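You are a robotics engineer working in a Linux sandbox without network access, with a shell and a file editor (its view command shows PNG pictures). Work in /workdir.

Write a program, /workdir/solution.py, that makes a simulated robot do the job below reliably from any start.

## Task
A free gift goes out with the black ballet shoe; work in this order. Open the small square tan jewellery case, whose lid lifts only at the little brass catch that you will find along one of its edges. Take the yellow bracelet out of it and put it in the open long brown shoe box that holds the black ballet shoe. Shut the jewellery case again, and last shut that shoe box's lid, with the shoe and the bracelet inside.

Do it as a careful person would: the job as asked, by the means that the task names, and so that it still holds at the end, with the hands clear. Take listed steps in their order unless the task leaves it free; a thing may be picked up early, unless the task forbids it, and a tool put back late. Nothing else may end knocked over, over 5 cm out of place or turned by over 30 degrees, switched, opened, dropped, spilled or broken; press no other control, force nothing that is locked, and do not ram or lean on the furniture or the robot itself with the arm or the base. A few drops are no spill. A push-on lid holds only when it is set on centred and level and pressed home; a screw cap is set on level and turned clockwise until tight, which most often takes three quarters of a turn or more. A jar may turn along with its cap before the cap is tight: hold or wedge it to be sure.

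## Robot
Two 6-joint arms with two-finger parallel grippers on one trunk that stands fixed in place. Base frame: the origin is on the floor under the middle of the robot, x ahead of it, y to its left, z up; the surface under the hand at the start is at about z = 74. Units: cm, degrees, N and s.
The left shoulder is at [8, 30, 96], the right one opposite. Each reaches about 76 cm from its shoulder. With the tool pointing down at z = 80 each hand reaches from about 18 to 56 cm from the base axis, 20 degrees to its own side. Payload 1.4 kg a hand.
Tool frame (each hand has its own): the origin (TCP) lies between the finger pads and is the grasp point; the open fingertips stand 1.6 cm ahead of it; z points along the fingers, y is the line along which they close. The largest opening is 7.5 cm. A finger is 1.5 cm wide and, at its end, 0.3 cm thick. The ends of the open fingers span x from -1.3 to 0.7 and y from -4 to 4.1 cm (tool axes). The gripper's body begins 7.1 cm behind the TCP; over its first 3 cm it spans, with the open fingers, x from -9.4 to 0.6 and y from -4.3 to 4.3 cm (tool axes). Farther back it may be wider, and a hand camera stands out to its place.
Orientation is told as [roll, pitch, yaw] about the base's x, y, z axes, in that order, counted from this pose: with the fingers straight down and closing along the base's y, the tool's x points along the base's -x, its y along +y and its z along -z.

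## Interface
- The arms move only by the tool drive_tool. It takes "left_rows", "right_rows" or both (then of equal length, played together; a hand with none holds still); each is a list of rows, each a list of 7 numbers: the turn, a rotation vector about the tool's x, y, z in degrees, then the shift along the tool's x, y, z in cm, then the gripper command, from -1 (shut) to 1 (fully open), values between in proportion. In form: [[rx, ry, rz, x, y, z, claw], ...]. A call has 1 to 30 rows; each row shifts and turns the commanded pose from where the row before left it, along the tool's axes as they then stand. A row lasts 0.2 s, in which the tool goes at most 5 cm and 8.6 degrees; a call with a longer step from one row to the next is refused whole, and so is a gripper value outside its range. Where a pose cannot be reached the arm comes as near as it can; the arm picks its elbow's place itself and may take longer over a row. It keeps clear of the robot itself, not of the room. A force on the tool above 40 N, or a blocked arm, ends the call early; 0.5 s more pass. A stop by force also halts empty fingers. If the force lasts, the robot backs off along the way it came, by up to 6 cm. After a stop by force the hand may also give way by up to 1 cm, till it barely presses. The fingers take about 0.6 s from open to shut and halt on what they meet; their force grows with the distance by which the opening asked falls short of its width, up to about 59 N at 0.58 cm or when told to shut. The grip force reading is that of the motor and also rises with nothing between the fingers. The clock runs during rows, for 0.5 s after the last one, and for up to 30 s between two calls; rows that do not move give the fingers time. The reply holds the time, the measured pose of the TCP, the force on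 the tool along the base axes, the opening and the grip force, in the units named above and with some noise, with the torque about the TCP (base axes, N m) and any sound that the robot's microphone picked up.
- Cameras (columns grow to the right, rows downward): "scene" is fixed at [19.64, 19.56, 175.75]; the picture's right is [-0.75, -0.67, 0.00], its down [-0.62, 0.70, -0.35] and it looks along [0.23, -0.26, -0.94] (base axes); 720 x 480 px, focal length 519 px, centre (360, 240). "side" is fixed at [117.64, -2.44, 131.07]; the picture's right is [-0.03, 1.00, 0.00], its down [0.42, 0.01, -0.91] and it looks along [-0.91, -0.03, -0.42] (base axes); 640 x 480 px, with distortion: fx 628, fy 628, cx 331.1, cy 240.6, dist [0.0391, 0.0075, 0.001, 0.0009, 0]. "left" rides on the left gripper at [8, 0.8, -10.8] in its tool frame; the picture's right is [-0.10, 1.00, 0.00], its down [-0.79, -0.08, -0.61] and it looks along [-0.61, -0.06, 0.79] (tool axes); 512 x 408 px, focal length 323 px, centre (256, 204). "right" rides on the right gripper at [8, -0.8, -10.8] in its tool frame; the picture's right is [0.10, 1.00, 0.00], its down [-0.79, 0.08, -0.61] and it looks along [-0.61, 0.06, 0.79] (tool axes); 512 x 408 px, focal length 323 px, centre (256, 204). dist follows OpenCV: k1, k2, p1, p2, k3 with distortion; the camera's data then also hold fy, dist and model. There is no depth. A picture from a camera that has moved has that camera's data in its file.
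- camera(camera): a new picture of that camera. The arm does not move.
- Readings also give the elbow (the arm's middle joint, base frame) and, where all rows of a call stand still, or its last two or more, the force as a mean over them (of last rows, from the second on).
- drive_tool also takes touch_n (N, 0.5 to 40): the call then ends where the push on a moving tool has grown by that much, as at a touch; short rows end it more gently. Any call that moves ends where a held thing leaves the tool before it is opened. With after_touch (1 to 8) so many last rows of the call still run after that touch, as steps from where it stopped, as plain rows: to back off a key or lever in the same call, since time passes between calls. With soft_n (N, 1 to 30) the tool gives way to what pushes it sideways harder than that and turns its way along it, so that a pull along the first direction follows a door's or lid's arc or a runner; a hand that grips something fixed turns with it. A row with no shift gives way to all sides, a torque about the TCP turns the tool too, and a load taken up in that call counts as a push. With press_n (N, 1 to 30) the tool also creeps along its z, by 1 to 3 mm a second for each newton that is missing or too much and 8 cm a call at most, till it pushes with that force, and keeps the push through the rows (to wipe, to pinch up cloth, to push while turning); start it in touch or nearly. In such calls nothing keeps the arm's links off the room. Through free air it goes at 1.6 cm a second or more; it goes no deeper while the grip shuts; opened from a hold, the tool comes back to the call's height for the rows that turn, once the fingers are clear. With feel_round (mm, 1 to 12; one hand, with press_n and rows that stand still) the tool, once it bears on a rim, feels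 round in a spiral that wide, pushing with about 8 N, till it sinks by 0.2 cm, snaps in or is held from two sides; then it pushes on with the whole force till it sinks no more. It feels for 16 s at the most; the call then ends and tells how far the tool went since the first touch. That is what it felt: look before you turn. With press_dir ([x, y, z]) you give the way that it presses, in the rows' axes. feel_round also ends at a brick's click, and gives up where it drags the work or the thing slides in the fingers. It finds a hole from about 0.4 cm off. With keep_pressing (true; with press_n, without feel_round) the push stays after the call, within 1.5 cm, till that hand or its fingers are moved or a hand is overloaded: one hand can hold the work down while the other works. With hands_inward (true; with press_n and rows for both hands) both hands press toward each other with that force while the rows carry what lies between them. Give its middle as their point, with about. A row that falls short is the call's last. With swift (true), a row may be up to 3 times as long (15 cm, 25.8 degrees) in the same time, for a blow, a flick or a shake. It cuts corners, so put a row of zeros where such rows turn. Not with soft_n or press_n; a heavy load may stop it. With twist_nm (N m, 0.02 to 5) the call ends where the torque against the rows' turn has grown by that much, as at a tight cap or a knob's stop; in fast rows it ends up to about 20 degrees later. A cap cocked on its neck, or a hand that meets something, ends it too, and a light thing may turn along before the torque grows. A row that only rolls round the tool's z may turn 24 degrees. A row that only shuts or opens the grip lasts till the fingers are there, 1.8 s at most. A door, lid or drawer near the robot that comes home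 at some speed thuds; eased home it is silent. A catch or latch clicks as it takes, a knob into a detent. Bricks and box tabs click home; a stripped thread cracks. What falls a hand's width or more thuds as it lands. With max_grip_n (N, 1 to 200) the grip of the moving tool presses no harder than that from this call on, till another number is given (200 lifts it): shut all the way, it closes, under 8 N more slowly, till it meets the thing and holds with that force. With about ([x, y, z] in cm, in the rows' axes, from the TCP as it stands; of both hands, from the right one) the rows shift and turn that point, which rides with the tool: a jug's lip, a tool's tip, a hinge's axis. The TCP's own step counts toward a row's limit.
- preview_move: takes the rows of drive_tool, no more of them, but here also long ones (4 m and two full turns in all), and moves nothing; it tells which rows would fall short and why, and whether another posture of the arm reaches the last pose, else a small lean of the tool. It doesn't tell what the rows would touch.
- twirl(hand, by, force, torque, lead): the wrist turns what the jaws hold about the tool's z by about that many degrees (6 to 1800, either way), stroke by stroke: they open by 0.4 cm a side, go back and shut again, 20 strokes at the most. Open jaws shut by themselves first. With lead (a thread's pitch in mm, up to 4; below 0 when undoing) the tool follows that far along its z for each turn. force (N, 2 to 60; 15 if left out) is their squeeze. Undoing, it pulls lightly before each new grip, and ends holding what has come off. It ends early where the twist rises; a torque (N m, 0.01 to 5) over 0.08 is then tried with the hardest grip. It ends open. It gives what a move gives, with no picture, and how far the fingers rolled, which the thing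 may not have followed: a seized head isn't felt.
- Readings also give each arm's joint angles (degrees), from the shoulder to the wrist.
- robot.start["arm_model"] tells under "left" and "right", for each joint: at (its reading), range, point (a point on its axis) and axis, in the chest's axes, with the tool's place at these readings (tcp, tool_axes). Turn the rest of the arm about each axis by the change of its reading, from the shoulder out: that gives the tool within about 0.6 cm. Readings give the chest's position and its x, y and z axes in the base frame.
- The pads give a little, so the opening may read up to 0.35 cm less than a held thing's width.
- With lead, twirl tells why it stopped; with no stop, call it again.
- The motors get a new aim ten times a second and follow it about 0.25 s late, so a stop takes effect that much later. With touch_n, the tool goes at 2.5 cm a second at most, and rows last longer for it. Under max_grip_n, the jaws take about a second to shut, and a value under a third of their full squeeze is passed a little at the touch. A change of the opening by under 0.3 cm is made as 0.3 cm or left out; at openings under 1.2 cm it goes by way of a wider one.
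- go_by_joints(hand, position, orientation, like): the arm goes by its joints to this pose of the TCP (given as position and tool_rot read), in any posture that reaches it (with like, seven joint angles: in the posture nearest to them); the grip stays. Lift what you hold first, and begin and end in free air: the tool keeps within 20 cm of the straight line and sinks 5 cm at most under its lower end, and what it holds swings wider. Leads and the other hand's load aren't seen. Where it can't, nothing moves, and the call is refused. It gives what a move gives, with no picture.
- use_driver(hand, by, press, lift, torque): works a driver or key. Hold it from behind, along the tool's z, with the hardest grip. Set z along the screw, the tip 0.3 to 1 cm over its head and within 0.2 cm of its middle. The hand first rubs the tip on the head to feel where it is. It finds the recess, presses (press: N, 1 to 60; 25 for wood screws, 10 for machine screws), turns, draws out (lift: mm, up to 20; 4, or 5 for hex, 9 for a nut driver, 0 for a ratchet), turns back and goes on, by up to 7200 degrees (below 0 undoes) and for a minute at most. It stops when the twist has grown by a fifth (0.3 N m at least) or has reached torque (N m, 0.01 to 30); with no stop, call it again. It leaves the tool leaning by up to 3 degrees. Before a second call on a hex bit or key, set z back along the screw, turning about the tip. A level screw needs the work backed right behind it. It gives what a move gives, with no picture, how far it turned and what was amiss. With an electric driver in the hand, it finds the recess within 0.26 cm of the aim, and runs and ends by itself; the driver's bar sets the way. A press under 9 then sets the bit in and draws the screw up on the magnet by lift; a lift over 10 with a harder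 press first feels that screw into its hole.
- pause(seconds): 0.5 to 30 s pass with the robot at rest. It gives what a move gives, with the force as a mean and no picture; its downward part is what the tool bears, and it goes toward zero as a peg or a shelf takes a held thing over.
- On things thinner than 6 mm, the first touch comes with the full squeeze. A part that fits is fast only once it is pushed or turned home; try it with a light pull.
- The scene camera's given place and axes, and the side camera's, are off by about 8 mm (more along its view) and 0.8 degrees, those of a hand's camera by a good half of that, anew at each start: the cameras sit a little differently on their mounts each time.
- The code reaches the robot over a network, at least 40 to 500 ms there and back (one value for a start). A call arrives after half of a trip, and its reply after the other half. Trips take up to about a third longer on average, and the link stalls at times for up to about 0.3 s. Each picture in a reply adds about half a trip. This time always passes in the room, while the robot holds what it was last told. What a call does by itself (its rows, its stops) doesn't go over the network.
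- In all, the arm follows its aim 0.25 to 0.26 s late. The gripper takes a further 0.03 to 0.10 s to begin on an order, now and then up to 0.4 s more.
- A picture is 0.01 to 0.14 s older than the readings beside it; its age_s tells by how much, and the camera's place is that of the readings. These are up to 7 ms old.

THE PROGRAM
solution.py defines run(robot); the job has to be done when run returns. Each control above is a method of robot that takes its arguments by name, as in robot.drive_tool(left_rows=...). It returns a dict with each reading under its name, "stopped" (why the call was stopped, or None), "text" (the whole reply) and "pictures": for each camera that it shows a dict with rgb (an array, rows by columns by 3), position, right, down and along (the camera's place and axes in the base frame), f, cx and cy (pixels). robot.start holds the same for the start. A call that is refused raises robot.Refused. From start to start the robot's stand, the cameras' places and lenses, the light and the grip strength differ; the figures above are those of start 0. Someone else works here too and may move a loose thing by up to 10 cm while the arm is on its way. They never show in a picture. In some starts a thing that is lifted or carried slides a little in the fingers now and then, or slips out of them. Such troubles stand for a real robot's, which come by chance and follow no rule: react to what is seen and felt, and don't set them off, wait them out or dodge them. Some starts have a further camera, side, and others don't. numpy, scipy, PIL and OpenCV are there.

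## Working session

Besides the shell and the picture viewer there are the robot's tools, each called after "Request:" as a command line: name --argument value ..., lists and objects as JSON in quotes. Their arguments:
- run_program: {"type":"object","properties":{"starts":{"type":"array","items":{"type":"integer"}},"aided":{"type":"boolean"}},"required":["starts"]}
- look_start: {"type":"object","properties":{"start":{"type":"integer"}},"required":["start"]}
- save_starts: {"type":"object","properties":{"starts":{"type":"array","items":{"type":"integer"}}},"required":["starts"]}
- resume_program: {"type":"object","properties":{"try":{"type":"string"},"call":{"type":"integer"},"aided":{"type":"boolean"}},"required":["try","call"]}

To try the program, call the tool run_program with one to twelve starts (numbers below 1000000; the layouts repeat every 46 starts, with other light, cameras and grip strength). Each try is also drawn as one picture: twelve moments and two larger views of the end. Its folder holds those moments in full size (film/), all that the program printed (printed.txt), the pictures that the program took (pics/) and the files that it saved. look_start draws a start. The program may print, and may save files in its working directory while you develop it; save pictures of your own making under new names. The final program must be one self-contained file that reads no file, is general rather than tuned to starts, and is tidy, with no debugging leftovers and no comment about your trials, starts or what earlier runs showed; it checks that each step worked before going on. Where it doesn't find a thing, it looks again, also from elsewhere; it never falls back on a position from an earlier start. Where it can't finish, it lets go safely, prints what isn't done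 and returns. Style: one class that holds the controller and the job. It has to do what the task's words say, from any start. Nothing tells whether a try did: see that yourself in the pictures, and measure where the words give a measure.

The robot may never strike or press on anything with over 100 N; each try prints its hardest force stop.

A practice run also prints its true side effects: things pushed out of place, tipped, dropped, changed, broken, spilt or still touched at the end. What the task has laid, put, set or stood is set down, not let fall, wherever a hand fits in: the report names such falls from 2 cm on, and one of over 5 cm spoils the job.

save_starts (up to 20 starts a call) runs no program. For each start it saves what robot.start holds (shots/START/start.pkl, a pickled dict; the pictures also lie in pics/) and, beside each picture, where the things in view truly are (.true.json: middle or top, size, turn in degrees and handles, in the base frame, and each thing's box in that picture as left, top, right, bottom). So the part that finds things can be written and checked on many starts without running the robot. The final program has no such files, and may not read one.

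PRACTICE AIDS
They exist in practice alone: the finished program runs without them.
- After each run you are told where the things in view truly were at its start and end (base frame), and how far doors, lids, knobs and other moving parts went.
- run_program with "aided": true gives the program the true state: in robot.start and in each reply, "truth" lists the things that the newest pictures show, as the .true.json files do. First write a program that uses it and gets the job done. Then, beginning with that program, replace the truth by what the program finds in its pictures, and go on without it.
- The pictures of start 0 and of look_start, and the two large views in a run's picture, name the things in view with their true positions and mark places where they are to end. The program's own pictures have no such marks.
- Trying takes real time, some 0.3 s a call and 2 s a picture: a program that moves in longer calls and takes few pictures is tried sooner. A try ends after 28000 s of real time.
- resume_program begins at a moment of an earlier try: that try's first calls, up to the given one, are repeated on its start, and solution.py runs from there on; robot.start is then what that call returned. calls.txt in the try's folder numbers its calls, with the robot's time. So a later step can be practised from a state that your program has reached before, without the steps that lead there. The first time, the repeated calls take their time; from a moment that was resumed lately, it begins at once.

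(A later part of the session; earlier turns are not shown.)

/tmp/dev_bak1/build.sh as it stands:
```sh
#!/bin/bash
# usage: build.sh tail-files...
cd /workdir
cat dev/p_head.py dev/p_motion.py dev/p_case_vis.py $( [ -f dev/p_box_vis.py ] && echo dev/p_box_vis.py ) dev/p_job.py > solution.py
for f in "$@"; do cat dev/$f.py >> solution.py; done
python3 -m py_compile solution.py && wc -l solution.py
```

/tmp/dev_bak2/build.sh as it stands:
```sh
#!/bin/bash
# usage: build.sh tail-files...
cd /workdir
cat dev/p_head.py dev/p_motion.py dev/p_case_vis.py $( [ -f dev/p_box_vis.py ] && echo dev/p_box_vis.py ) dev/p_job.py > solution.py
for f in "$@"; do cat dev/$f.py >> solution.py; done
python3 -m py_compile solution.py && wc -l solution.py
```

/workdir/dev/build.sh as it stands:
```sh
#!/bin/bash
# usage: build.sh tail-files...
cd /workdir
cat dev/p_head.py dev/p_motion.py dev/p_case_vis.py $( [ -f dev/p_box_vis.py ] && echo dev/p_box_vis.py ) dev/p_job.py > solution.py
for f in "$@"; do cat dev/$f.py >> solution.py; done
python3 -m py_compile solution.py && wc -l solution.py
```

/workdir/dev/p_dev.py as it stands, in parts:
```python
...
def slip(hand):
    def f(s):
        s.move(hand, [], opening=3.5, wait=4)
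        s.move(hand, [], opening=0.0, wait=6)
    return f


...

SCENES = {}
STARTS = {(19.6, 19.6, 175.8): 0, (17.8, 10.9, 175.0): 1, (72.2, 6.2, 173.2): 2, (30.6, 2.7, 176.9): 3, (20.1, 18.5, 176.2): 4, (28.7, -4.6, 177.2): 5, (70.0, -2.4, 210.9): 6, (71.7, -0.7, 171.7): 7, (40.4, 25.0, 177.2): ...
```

```bash
cd /workdir; cat dev/p_job.py
```

```text
    # ---------------------------------------------------------------- finding things

    def find_box(self):
        """Searches the table for the open shoe box."""
        for view, middle, half in self.survey("left", 0):
            rough = self.search_box(view, middle, half)
            if rough is None:
                continue
            self.box = np.r_[rough.x[:2], TABLE_Z, rough.x[3:5]]
            self.withdraw("left")
            close = self.look_at_box()
            if not self.track_box(close, 2.0):
                continue
            # The fixed camera tells a heading better than the arm does.
            twist = wrap(rough.x[3] - self.box[3])
            if "tool" not in view and abs(twist) < 7:
                self.skew["left"] = turn(Z * twist) @ self.skew["left"]
                self.box[:3] = close["tool"] + turn(Z * twist) @ (self.box[:3] - close["tool"])
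                self.box[3] += twist
            return
        raise RuntimeError("the open shoe box wasn't found")

    def look_at_box(self):
        return self.look_at("left", placed(self.box, [0, 1, 8]), away(self.box), 40)

    def check_box(self):
        """Updates the open shoe box from a new look, and searches if it has gone."""
        if not self.track_box(self.look_at_box(), 1.5, swing=15):
            self.find_box()

    def find_case(self):
        """Searches the table for the case and, if it is shut, for the edge with its catch."""
        for (view, middle, half), yaw in zip(self.survey("right", 60), itertools.cycle((90, 0, 45, -60))):
            rough = self.search_case(view, middle, half)
            if rough is None:
                continue
            view = self.look_at("right", rough.x[:3] + Z * CASE_RIM, yaw, 30)
            fit = self.search_case(view, rough.x[:3], 14)
            if fit is None:
                continue
            yaw = fit.x[3] if fit.x[4] > 15 else self.catch_side(self.tilted(view, [*fit.x[5:], 0]), fit.x[:5])
            if yaw is not None:
                self.case = self.adopt("right", fit)
                self.case[3] = wrap(yaw)
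                return
        raise RuntimeError("the jewellery case or its catch wasn't found")

    def check_case(self):
        """Updates the case from a new look, and searches if it isn't where it was."""
        if self.case is not None:
            view = self.look_at("right", self.case[:3] + Z * CASE_RIM, self.case[3] + 90, 30)
            if self.track_case(view, (0, 25, 50, 75, 95)):
                return
        self.find_case()

    def find_on_table(self):
        """The middle of a bracelet that has fallen on the table."""
        for view, middle, half in self.survey("right", 60):
            ring = self.search_ring(view, middle + Z * RING_WALL / 2, half)
            if ring is not None:
                ring = self.search_ring(self.look_at("right", ring, 60, 46), ring, 6)
            if ring is not None:
                return ring
        raise RuntimeError("the bracelet wasn't found")

    def bracelet_in_box(self):
        """Looks into the shoe box for the bracelet, and again from nearer if it isn't seen."""
        self.check_box()
        if self.shows_gold(self.view("left")):
            return True
        return any(self.shows_gold(self.look_at("left", placed(self.box, [x, -1, 6]), away(self.box), 36))
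                   for x in (-9, 6))

    # ---------------------------------------------------------------- opening the case

    def facing_case(self, leans, pitch, lid=0.0):
        """Tool axes that point at the case's front, leant and twisted for the arm's reach."""
        lean, twist = leans
        return turn(Z * self.case[3]) @ turn(X * -lid) @ turn(Y * -lean) @ attitude(90 - twist, -pitch)

    def lift_by_catch(self):
        """Pinches the catch by its ends and swings the lid part way open."""
        def pinch(leans, angle, offset=(0, 0, 0)):
            axes = self.facing_case(leans, 40, angle)
            return placed(self.case, swung(CATCH, CASE_HINGE, angle) + offset) - axes @ [-0.55, 0, 0.75], axes

        def poses(choice):
            return [pinch(choice[0], self.case[4], [0, -2, 7]), pinch(*choice), pinch(*choice, [0, -5, 0])]

        if self.case[4] < CASE_SHUT:
            self.case[4] = 0.0
        choices = itertools.product(least_first(range(0, 36, 5), (0, 6, 12, 18)), (55, 50, 45, 40))
        leans, last = self.choose("right", choices, poses, "open the jewellery case")
        self.travel("right", *poses((leans, last))[0], opening=5.0)
        for offset in ([0, -1.5, 3.5], [0, -1.2, 0.3]):
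            self.arrive("right", *pinch(leans, self.case[4], offset), within=0.3)
            require(self.track_case(self.view("right"), [self.case[4]]), "the jewellery case has moved")
        self.arrive("right", *pinch(leans, self.case[4]))
        require(abs(self.grip("right", 15) - CATCH_WIDTH) < 0.4, "the fingers missed the catch")
        (place, axes), hinge = self.pose("right"), placed(self.case, CASE_HINGE)
        spins = [turn(turn(Z * self.case[3]) @ X * -angle) for angle in np.arange(2.5, last - self.case[4] + 1, 2.5)]
        self.move("right", [(hinge + spin @ (place - hinge), spin @ axes) for spin in spins])
        self.spread("right", 5.0)
        self.shift("right", turn(Z * self.case[3]) @ Y * -5)

    def push_case_open(self):
        """Pushes the raised lid upright, at its catch, with the slanted edge of the shut fingers."""
        def touch(leans, angle, offset=(0, 0, 0)):
            axes = self.facing_case(leans, 55)
            edge = swung([0, -CASE_HALF, CASE_RIM], CASE_HINGE, angle)
            return placed(self.case, edge + offset) - axes @ [-1.5, 0, 0], axes

        def poses(leans):
            return [touch(leans, lid, [0, -5, 3]), touch(leans, 98), touch(leans, 97, [0, -5, 3])]

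        lid = self.case[4]
        leans = self.choose("right", least_first(range(0, 41, 5), range(0, 51, 10)), poses, "open the jewellery case")
        self.grip("right", 200)
        self.travel("right", *touch(leans, lid, [0, -5, 3]))
        self.move("right", [touch(leans, lid, [0, -2, -0.7])])
        self.move("right", [touch(leans, angle) for angle in np.arange(lid, 99, 3.0)], step=0.7)
        self.move("right", [touch(leans, 97, [0, -5, 3])])

    def open_case(self):
        self.check_case()
        if self.case[4] < CASE_RAISED:
            self.lift_by_catch()
            self.check_case()
            require(self.case[4] >= CASE_RAISED, "the lid didn't come up with the catch")
        if self.case[4] < CASE_OPEN:
            self.push_case_open()
            self.check_case()
        require(self.case[4] >= CASE_OPEN, "the jewellery case isn't wide open")

    # ---------------------------------------------------------------- moving the bracelet

    def pick_bracelet(self, ring):
        """Takes the lying bracelet by its wall, where there is most room for the right hand."""
        def grasp(choice, back):
            yaw, lean = choice
            axes = attitude(yaw, -lean)
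            tip = ring - axes[:, 1] * RING_RADIUS - Z * RING_WALL / 2
            return tip - axes @ (FINGERTIP + Z * back), axes

        def rank(choice):
            room = min(self.clearance(grasp(choice, back), in_case) for back in (0, 7, 15))
            return abs(choice[0] + 40) / 200 + choice[1] / 50 - min(room, 2.0)

        in_case = np.abs(local(self.case, ring)[:2]).max() < CASE_HALF
        choices = sorted(itertools.product(range(-90, 121, 10), range(10, 41, 5)), key=rank)
        choice = self.choose("right", choices, lambda choice: [grasp(choice, 0), grasp(choice, 15)],
                             "take the bracelet")
        self.travel("right", *grasp(choice, 15), opening=5.0)
        for back in (7, 3.5):
            self.arrive("right", *grasp(choice, back), within=0.3)
            ring, _, share = self.fit_ring(self.view("right"), ring, np.eye(3), [1, 1, 0.4, 8, 8])
            require(share > 0.4, "the bracelet has moved")
        self.arrive("right", *grasp(choice, 3.2), opening=PICK_OPENING)
        self.arrive("right", *grasp(choice, 1.6))
        self.move("right", [grasp(choice, 0.3)], step=0.5)
        self.press_down("right", 3, 6)
        self.grip("right", 30)
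        require(self.holds("right"), "the fingers missed the bracelet")
        self.move("right", [grasp(choice, 5)], step=0.8)
        self.move("right", [grasp(choice, 15)])
        require(self.holds("right"), "the bracelet slipped out of the right hand")

    def measure_held(self, middle, axes):
        """Refines the middle and axes of the bracelet in the right hand, both in its tool frame."""
        place, tool = self.pose("right")
        seen, seen_axes, share = self.fit_ring(self.view("right"), place + tool @ middle, tool @ axes,
                                               [0.6, 0.6, 0.6, 15, 15])
        return ((seen - place) @ tool, tool.T @ seen_axes) if share > 0.45 else (middle, axes)

    def hand_over(self):
        """Passes the bracelet to the left hand, which takes it by its faces on the far side."""
        meeting = placed(self.box, swung([3, -BOX_HALF_WIDTH, BOX_RIM], BOX_HINGE, BOX_LID_OPEN) + [0, 5.5, 7])
        held, held_axes = self.measure_held(np.array([0, RING_RADIUS, 1.0]), self.pose("right")[1].T)

        def offer(angles):
            axes = attitude(*angles)
            return meeting - axes @ held, axes

        def take(giver, back, middle, ring_axes):
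            across = -ring_axes[:, 2]
            ahead = unit(np.cross(across, np.cross(-giver[:, 1], across)))
            axes = np.c_[np.cross(across, ahead), across, ahead]
            return middle - axes @ (RING_IN_LEFT + Z * back), axes

        def poses(angles):
            return [take(attitude(*angles), back, meeting, attitude(*angles) @ held_axes) for back in (7, -2)]

        choices = (angles for angles in itertools.product((5, 20, -10), (-45, -55, -35), (30, 40, 20, 50))
                   if self.solve("right", *offer(angles)) is not None)
        angles = self.choose("left", choices, poses, "take over the bracelet")
        self.travel("left", *poses(angles)[0], opening=6.0)
        before = self.view("left")
        self.travel("right", *offer(angles))
        require(self.holds("right"), "the bracelet slipped out of the right hand")
        held, held_axes = self.measure_held(held, held_axes)
        place, giver = self.pose("right")
        middle, ring_axes, share = self.fit_offered_ring(before, self.view("left"),
                                                         place + giver @ held, giver @ held_axes)
        require(share > 0.5, "the left hand doesn't see the bracelet")
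        for back in (3, 0):
            self.arrive("left", *take(giver, back, middle, ring_axes), within=0.3)
        self.grip("left", 30)
        require(self.holds("left"), "the left hand missed the bracelet")
        self.spread("right", 2.6)
        self.shift("right", -giver[:, 2] * 4)
        self.shift("right", -Y * 10)
        self.shift("left", Z * 3)
        self.shift("left", Y * 14)

    def set_down(self):
        """Stands the bracelet on the box's floor beside the shoe."""
        def pose(lean, height):
            tilt = turn(turn(Z * self.box[3]) @ X * 10 * np.sign(self.gap[1]))
            axes = tilt @ attitude(away(self.box), -lean)
            middle = placed(self.box, self.gap + Z * (RING_RADIUS + RING_WALL / 2)) + tilt @ Z * height
            return middle - axes @ RING_IN_LEFT, axes

        self.check_box()
        lean = self.choose("left", range(10, 41, 5), lambda lean: [pose(lean, 0), pose(lean, 13)], "lower the bracelet")
        self.travel("left", *pose(lean, 13))
        for height in (11.5, 6):
            self.arrive("left", *pose(lean, height), within=0.3)
            require(self.holds("left"), "the bracelet slipped out of the left hand")
            require(self.track_box(self.view("left"), 1.0), "the shoe box has moved")
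            self.arrive("left", *pose(lean, height), within=0.3)
        self.move("left", [pose(lean, 0.8)], step=0.6)
        self.press_down("left", 2, 7)
        self.spread("left", 1.9)
        self.move("left", [pose(lean, 3)], step=0.8)
        self.move("left", [pose(lean, 13)])

    def move_bracelet(self):
        if self.holds("right"):
            self.lay_down("right")
        if not self.holds("left"):
            self.open_case()
            ring = self.search_ring(self.view("right"), self.case[:3] + Z * (CASE_FLOOR + RING_WALL / 2), 4)
            if ring is None and self.bracelet_in_box():
                return
            self.check_box()
            self.gap = self.widest_gap(self.view("left"), self.box)
            self.pick_bracelet(self.find_on_table() if ring is None else ring)
            self.hand_over()
        self.set_down()
        require(self.bracelet_in_box(), "the bracelet isn't seen in the shoe box")

    # ---------------------------------------------------------------- shutting the lids

    def push_shut(self, hand, state, hinge, edge, force):
        """Brings the shut fingers behind a lid, whose outer edge this is, and eases it home."""
        tilt = turn(turn(Z * state[3]) @ X * 15)
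        top, contact = swung(edge, hinge, state[4]), edge + Y * 2

        def pose(lean, point):
            axes = tilt @ attitude(away(state), -lean)
            return placed(state, point) - axes @ FINGERTIP, axes

        approach = [top + [0, -2, 4], top + [0, 4, 3.5], top + [0, 3.5, -2.2]][:3 if state[4] > 45 else 2]
        lean = self.choose(hand, range(10, 51, 5), lambda lean: [pose(lean, point) for point in approach + [contact]],
                           "shut a lid")
        self.grip(hand, 200)
        self.travel(hand, *pose(lean, approach[0]))
        self.move(hand, [pose(lean, point) for point in approach[1:]], step=1.5)
        arc = [swung(contact, hinge, angle) for angle in np.arange(state[4], 0, -3)]
        self.move(hand, [pose(lean, point) for point in arc + [contact - Z * 0.3]], step=0.7)
        self.press_down(hand, force, 8)
        miss = self.pose(hand)[0][2] - pose(lean, contact)[0][2]
        self.move(hand, [pose(lean, contact + Z * 12)])
        require(abs(miss) < 1.2, "the lid isn't felt at its shut height")

    def shut_case(self):
        self.check_case()
        self.push_shut("right", self.case, CASE_HINGE, np.array([0, -CASE_HALF, CASE_RIM + CASE_LID]), 15)
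        self.check_case()
        require(self.case[4] < CASE_SHUT, "the jewellery case isn't shut")

    def shut_box(self):
        if self.shows_shoe(self.look_at_box()):
            self.check_box()
        else:
            self.box[4] = 0.0
        self.push_shut("left", self.box, BOX_HINGE, BOX_HINGE + [3, -BOX_LID_WIDTH, 0.2], 6)
        require(not self.shows_shoe(self.look_at_box()), "the shoe box isn't shut")

    # ---------------------------------------------------------------- the job

    def lay_down(self, hand):
        """Lowers the held bracelet till it rests, beside the case or in the shoe box, and lets go."""
        def pose(lean, height):
            axes = attitude(0, -lean)
            return spot + Z * height - axes @ FINGERTIP, axes

        spot = self.case[:3] + [-4, -16, 0] if hand == "right" else placed(self.box, [0, 0, BOX_RIM])
        lean = self.choose(hand, range(15, 46, 5), lambda lean: [pose(lean, 0), pose(lean, 15)], "let go safely")
        self.travel(hand, *pose(lean, 15))
        for _ in range(3):
            self.press_down(hand, 2, 25)
        self.spread(hand, 2.6)
        self.park()

    def back_off(self):
        """Frees the hands of all but the bracelet and parks them."""
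        stuck = self.opening["right"] == 0 and self.width("right") >= RING_GRIP[1]
        if stuck or all(map(self.holds, SIDE)):
            self.spread("right", min(self.width("right") + 1.7, OPEN))
        self.park()

    def let_go(self):
        for hand in filter(self.holds, SIDE):
            self.lay_down(hand)

    def attempt(self, action):
        """Runs an action and tells whether it worked."""
        try:
            action()
        except (RuntimeError, self.robot.Refused) as trouble:
            print(f"Trouble: {trouble}")
            return False
        return True

    def work(self):
        steps = [("find the shoe box", self.find_box),
                 ("open the jewellery case", self.open_case),
                 ("put the bracelet in the shoe box", self.move_bracelet),
                 ("shut the jewellery case", self.shut_case),
                 ("shut the shoe box", self.shut_box)]
        for number, (_, step) in enumerate(steps):
            for _ in range(ATTEMPTS):
                if self.attempt(step):
                    break
                self.attempt(self.back_off)
            else:
                self.attempt(self.let_go)
                print("Not done:", ", ".join(name for name, _ in steps[number:]))
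                return
        print("Done: the bracelet is in the shoe box, and both lids are shut.")


def run(robot):
    GiftPacker(robot).work()
```

```bash
cd /workdir; cat dev/p_case_vis.py dev/p_box_vis.py
```

```text
    # ---------------------------------------------------------------- seeing the case

    def fit_case(self, view, guess, sigma, reaches):
        """Fits the case's outline. The parameters are its state and the hand's tilt about x and y."""
        half = np.array([CASE_HALF, CASE_HALF, 0])
        base = chamfered(-half, half + Z * CASE_RIM)
        lid = chamfered(Z * CASE_RIM - half, half + Z * (CASE_RIM + CASE_LID))

        def world(x, points, on_lid):
            return placed(x, np.where(on_lid, swung(points, CASE_HINGE, x[4]), points))

        def edges(x):
            seen = self.tilted(view, [*x[5:], 0])
            pixels = [project(seen, world(x, part, part is lid)).astype(np.float32) for part in (base, lid)]
            hulls = [cv2.convexHull(part, returnPoints=False)[:, 0] for part in pixels]
            samples = [(base[0], X, False)]
            for k, part in enumerate((base, lid)):
                other = pixels[1 - k][hulls[1 - k]]
                for a, b in zip(hulls[k], np.roll(hulls[k], -1)):
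                    count = int(min(np.linalg.norm(pixels[k][a] - pixels[k][b]), 300) / 4)
                    if count < 2:
                        continue
                    points, tangents = along(part[a], part[b], count)
                    for point, tangent, pixel in zip(points, tangents, project(seen, world(x, points, k == 1))):
                        if cv2.pointPolygonTest(other, tuple(pixel), True) < 0.7:
                            samples.append((point, tangent, k == 1))
            points, tangents, on_lid = (np.array(part) for part in zip(*samples))
            return lambda trial: project_edge(self.tilted(view, [*trial[5:], 0]),
                                              world(trial, points, on_lid[:, None]),
                                              world(trial, points + 0.01 * tangents, on_lid[:, None]))

        return align(view, edges, step_response(tan_image(view), 20), np.r_[guess, 0, 0], np.array(sigma), reaches)

    def search_case(self, view, middle, half):
        """A fit of the case, or None. The yaw of a shut one is still open to quarter turns."""
        top = Z * (CASE_RIM + CASE_LID)
        tan = np.maximum(np.clip((tan_image(view) - 40) / 60, 0, 1), brown_image(view))
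        depth, reaches = (2, (16, 10, 6, 3, 3)) if "tool" in view else (0.3, (7, 4, 2))
        shapes = [(0, 0)]
        if self.case is not None:
            shapes += itertools.product(range(0, 360, 90), (45, 95))
        for place, yaw in best_matches(view, tan, middle + top, half, CASE_HALF, np.arange(-45, 45, 7.5), 3):
            if np.any(np.abs(local(self.box, place)[:2]) > 17):
                best = max((self.fit_case(view, [*(place - top), yaw + quarter, lid],
                                          [3, 3, depth, 10, 15 if lid else 0.01, 4, 4], reaches)
                            for quarter, lid in shapes), key=lambda fit: fit.support * (fit.x[4] > -5))
                if best.share > 0.6:
                    return best
        return None

    @staticmethod
    def catch_side(view, case):
        """The case's yaw with the catch where its own frame has it, or None if that isn't plain."""
        contrasts = []
        for quarter in range(4):
            state = case + [0, 0, 0, 90 * quarter, 0]
            colours = []
            for middle in (0, -2.3, 2.3):
                patch = [CATCH + [middle + a, b, 0.15] for a in np.linspace(-0.6, 0.6, 5) for b in (-0.2, 0)]
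                pixels = project(view, placed(state, patch))
                pixels = pixels[is_free(view, pixels)]
                if len(pixels):
                    colours.append([sample(plane, pixels).mean() for plane in np.moveaxis(view["rgb"], 2, 0)])
            colours = np.array(colours)
            contrasts.append(np.linalg.norm(colours[1:] - colours[0], axis=1).min() if len(colours) == 3 else 0)
        second, best = np.argsort(contrasts)[-2:]
        if contrasts[best] > max(30, 2 * contrasts[second]):
            return wrap(case[3] + 90 * best)
        return None

    def adopt(self, hand, fit):
        """Takes over the hand's tilt from a fit and returns the state in it."""
        self.skew[hand] = turn([*fit.x[5:], 0]) @ self.skew[hand]
        return fit.x[:5]

    def track_case(self, view, lids, slack=1.0):
        """Updates the case from a right hand view, trying these lid angles; tells whether it fitted."""
        sigma = [slack, slack, 0.7, 3 * slack, 15 if max(lids) > 1 else 0.01, 1.5, 1.5]
        fits = [self.fit_case(view, [*self.case[:4], lid], sigma, (20, 12, 6, 3, 3)) for lid in lids]
        best = max(fits, key=lambda fit: fit.support * (fit.x[4] > -5))
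        if best.share > 0.6:
            self.case = self.adopt("right", best)
        return best.share > 0.6

    # ---------------------------------------------------------------- seeing the bracelet

    @staticmethod
    def ring_points(count=72):
        angles = np.linspace(0, 2 * np.pi, count, endpoint=False)
        return RING_RADIUS * np.c_[np.cos(angles), np.sin(angles), 0 * angles]

    def search_ring(self, view, middle, half):
        """The middle of a bracelet that lies flat near this place, at its height; or None."""
        step = 0.15 if half < 12 else 0.3
        gold, points = plan_view(view, gold_image(view), middle, half + 5, step, 0.2)
        ticks = np.arange(-round(4.8 / step), round(4.8 / step) + 1) * step
        off = np.abs(np.hypot(ticks[:, None], ticks) - RING_RADIUS)
        band, beside = off < RING_WALL / 2, np.abs(off - RING_WALL - 0.3) < 0.35
        score = cv2.filter2D(gold, -1, band / band.sum() - beside / beside.sum())
        score[np.abs(points - middle).max(2) > half] = 0
        best = np.unravel_index(score.argmax(), score.shape)
        return points[best] if score[best] > 0.3 else None

    def fit_ring(self, view, middle, axes, sigma):
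        """Refines the bracelet's middle and axes (z is its normal); also gives the share of it seen."""
        ring = self.ring_points() @ axes.T
        pixel = np.linalg.norm(middle - view["place"]) / view["f"]
        gold = gaussian_filter(gold_image(view), 0.25 * RING_WALL / pixel)

        def drawn(x):
            points = middle + x[:3] + ring @ turn(axes[:, :2] @ x[3:]).T
            pixels = project(view, points)
            tangents = unit(np.roll(pixels, 1, 0) - np.roll(pixels, -1, 0))
            return pixels, tangents[:, ::-1] * [1, -1]

        def respond(pixels, normals):
            across = normals * 0.8 * RING_WALL / pixel
            return (2 * sample(gold, pixels) - sample(gold, pixels - across) - sample(gold, pixels + across)) / 0.6

        x, share, _ = align(view, lambda _: drawn, respond, np.zeros(5), np.array(sigma),
                            [reach / pixel for reach in (1.2, 0.7, 0.5)])
        return middle + x[:3], turn(axes[:, :2] @ x[3:]) @ axes, share

    def fit_offered_ring(self, before, view, middle, axes):
        """Like fit_ring, for a bracelet that is seen edge-on and wasn't yet there in the view before."""
        changed = np.clip(np.abs(view["rgb"] - before["rgb"]).max(2) / 12 - 1, 0, 1)
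        glint = np.clip((view["rgb"][..., 1] - 150) / 40, 0, 1)
        shape = changed * np.maximum(brown_image(view), glint)
        angles = np.radians(np.arange(0, 360, 30))[:, None, None]
        wall = self.ring_points() / RING_RADIUS * np.cos(angles) + Z * np.sin(angles)
        tube = (self.ring_points() + wall * RING_WALL / 2).reshape(-1, 3) @ axes.T
        sight = unit(middle - view["place"])
        across = unit(np.cross(sight, axes[:, 2]))
        shifts = np.array([across, np.cross(sight, across), sight])

        def world(x, points):
            return middle + x[:3] @ shifts + points @ turn(axes[:, :2] @ x[3:]).T

        def edges(x):
            hull = cv2.convexHull(project(view, world(x, tube)).astype(np.float32), returnPoints=False)[:, 0]
            starts, ends = tube[hull], tube[np.roll(hull, -1)]
            return lambda trial: project_edge(view, world(trial, (starts + ends) / 2), world(trial, ends))

        guess, sigma = np.zeros(5), np.array([1.5, 1.5, 0.7, 6, 6])
        rough = explore(view, edges(guess), step_response(gaussian_filter(shape, 2.5), 0.15), guess, sigma)
        x, share, _ = align(view, edges, step_response(shape, 0.4), guess, sigma, (12, 8, 4, 3), rough)
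        return world(x, np.zeros(3)), turn(axes[:, :2] @ x[3:]) @ axes, share


    # ---------------------------------------------------------------- seeing the shoe box

    @staticmethod
    def box_outline(view, box):
        """Pixels and outward normals of the rim's inner edge and of the lid's outline."""
        length, width = BOX_HALF_LENGTH - BOX_WALL, BOX_HALF_WIDTH - BOX_WALL
        rim = np.array([[length, width], [length, -width], [-length, -width], [-length, width], [length, width]])
        rim = np.c_[rim, np.full(5, BOX_RIM)]
        lid = np.array([[-1, -0.1, 0], [-1, -1, 0], [1, -1, 0], [1, -0.1, 0]])
        lid = BOX_HINGE + lid * [BOX_HALF_LENGTH, BOX_LID_WIDTH, 0]
        parts = []
        for corners, counts in ((rim, (15, 30, 15, 30)), (swung(lid, BOX_HINGE, box[4]), (12, 25, 12))):
            points, tangents = (np.concatenate(part) for part in zip(*map(along, corners, corners[1:], counts)))
            pixels, normals = project_edge(view, placed(box, points), placed(box, points + 0.01 * tangents))
            outward = pixels - project(view, placed(box, points.mean(0)))
            parts.append((pixels, normals * np.sign((normals * outward).sum())))
        return parts

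    def fit_box(self, view, guess, sigma):
        """Fits the open shoe box. The parameters are its state and the hand's tilt about x and y."""
        guess, sigma = np.r_[guess, 0, 0], np.array(sigma)
        shade, brown = -np.log(view["rgb"].sum(2) + 40), brown_image(view)
        on_rim = len(self.box_outline(view, guess)[0][0])

        def drawn(x):
            return [np.concatenate(part) for part in zip(*self.box_outline(self.tilted(view, [*x[5:], 0]), x))]

        def response(blur):
            rim = step_response(gaussian_filter(shade, blur), 0.15)
            lid = step_response(gaussian_filter(brown, blur), 0.2)
            return lambda pixels, normals: np.concatenate(
                [rim(pixels[..., :on_rim, :], normals[:on_rim]), lid(pixels[..., on_rim:, :], normals[on_rim:])], -1)

        rough = explore(view, drawn, response(1.5), guess, sigma)
        return align(view, lambda _: drawn, response(0.3), guess, sigma, (5, 3, 2), rough)

    def search_box(self, view, middle, half):
        """A fit of the open brown box round a shoe that isn't brown; or None."""
        for place, yaw in best_matches(view, 1 - brown_image(view), middle + Z * 2, half, SHOE_HALF_SIZE,
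                                       np.arange(-90, 90, 7.5), 3):
            fits = [self.fit_box(view, [*place[:2], middle[2], yaw + side, BOX_LID_OPEN], [1.5, 1.5, 1, 6, 10, 3, 3])
                    for side in (0, 180) * 2]
            best = max(fits, key=lambda fit: fit.support - abs(fit.x[4] - BOX_LID_OPEN))
            if best.share > 0.65:
                return best
        return None

    def track_box(self, view, slack, swing=1):
        """Updates the open box from a left hand view; tells whether it fitted."""
        sigma = [slack, slack, 0.7, 2 * slack, swing, 1.5 * slack, 1.5 * slack]
        best = max((self.fit_box(view, self.box, sigma) for _ in range(2)), key=lambda fit: fit.support)
        if best.share > 0.75:
            self.box = self.adopt("left", best)
        return best.share > 0.75

    def within_rim(self, view):
        corners = np.array([[1, 1, 1], [1, -1, 1], [-1, -1, 1], [-1, 1, 1]])
        return region(view, placed(self.box, corners * [BOX_HALF_LENGTH - 1, BOX_HALF_WIDTH - 0.5, BOX_RIM]))

    def shows_shoe(self, view):
        """Whether the black shoe shows within the box's rim."""
        return np.mean(view["rgb"][self.within_rim(view), 0] < 60) > 0.06

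    def shows_gold(self, view):
        """Whether something narrow and yellow shows within the box's rim."""
        narrow = cv2.morphologyEx(gold_image(view), cv2.MORPH_TOPHAT, np.ones((15, 15), np.uint8))
        return np.sum(narrow[self.within_rim(view)] > 0.5) >= 10

    @staticmethod
    def widest_gap(view, box):
        """The best place on the box's floor between the shoe and a long wall, in the box's frame."""
        inner = BOX_HALF_WIDTH - BOX_WALL
        lengths, depths = np.arange(-11.5, 11.6, 0.5), np.arange(0.8, inner, 0.1)
        brown, gaps = brown_image(view), []
        for side in (-1, 1):
            points = lengths[:, None, None] * X + side * (inner - depths[None, :, None]) * Y
            clear = np.all([sample(brown, project(view, placed(box, points + Z * height)), 1) > 0.5
                            for height in (2.0, 4.5)], 0)
            room = depths[0] + 0.1 * clear.cumprod(1).sum(1)
            for k in range(6, len(lengths) - 6):
                width = room[k - 6:k + 7].min()
                gaps.append((width, lengths[k], side * (inner - width / 2)))
        return np.array([*max(gaps)[1:], BOX_WALL])
```

```bash
cd /workdir; cat dev/key.sh dev/pl.sh; dev/key.sh 14 | cut -c1-190 | head -120; ls runs | tail -8
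```

```text
#!/bin/bash
# key lines of each start of a run
for d in /workdir/runs/$(printf %03d $1)_start*; do s=${d##*start}; echo "## $s"
/workdir/dev/pl.sh $1 $s | grep -E "PRESS|Trouble|HOOK|out of reach|False|ring None|^Done|^Not" | sed -E 's/^ *#[0-9]+ t[0-9.]+ PRESS (.) \[[^]]*\] err \[[^]]* ([^] ]+) ?\] [0-9.]+ F \[[^]]* ([^] ]+) ?\].*/\1 dz\2 F\3/' | cut -c1-70 | tr '\n' '|'; echo
/workdir/dev/pl.sh $1 $s | grep -o "bracelet \[[^]]*\] [0-9]*" | uniq | tail -2 | tr '\n' '|'
/workdir/dev/pl.sh $1 $s | grep -oE " w (0\.[3-9]|1\.[0-3])[0-9]*" | uniq | tr -d '\nw'; echo
done
#!/bin/bash
# compact log of a run
sed -E "s/np\.(float64|int64)//g; s/array//g; s/ +/ /g; s/Fit\(x=//; s/share=\((0\.[0-9]{2})[0-9]*\)/sh \1/; s/support=//; s/\('box( lid)?', \[[^]]*\], (120\.0, None|0, -96\.0)\),? ?//g; s/[(),']//g" /workdir/runs/$(printf %03d $1)_start${2:-*}/log.txt | cut -c1-220
## 13
r dz-0.2 F5.|l dz-1.5 F3.|r dz-0.1 F13.|l dz-0.1 F8.| -> shows_shoe False|Done: the bracelet is in the shoe box and both lids are shut.|
bracelet [49.7 12.9 83.6] 79|bracelet [49.2 12.5 77.4] 63|  0.94  0.65
## 18
r dz-0.3 F4.|l dz-1.6 F4.|r dz-0.7 F13.|l dz-0.1 F8.| -> shows_shoe False|Done: the bracelet is in the shoe box and both lids are shut.|
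bracelet [55.2 17.3 84.2] 79|bracelet [56.2 17.4 77.2] 61|  0.67  0.64
## 19
r dz-0.3 F3.|l dz-0.9 F4.|r dz-0.1 F14.|l dz-0. F8.| -> shows_shoe False|Done: the bracelet is in the shoe box and both lids are shut.|
bracelet [55.1 12.6 83.1] 80|bracelet [55.7 12.6 77.3] 65|  0.67
## 8
r dz-0.2 F4.|l dz-0.9 F5.|r dz-0.1 F13.|l dz-0. F8.| -> shows_shoe False|Done: the bracelet is in the shoe box and both lids are shut.|
bracelet [54.2 7.8 83.6] 79|bracelet [52.9 7.3 77.2] 62|  0.66  0.62
013_start18
013_start19
013_start8
013_start9
014_start13
014_start18
014_start19
014_start8
```

```bash
cd /workdir; cp -r dev /tmp/dev_bak3; python3 - <<'E'
import re
p='dev/p_dev.py'
s=open(p).read()
s=s.replace("SCENES = {}\n",'''SCENES = {
    20: [("pick_bracelet", "move", 6, slip("right"))],
    21: [("hand_over", "move", 2, slip("right"))],
    22: [("hand_over", "view", 3, slip("right"))],
    23: [("hand_over", "move", 7, slip("left"))],
    24: [("set_down", "move", 1, slip("left"))],
    25: [("set_down", "arrive", 2, slip("left"))],
}
''')
open(p,'w').write(s)
E
dev/build.sh p_dev
```

```text
1323 solution.py
```

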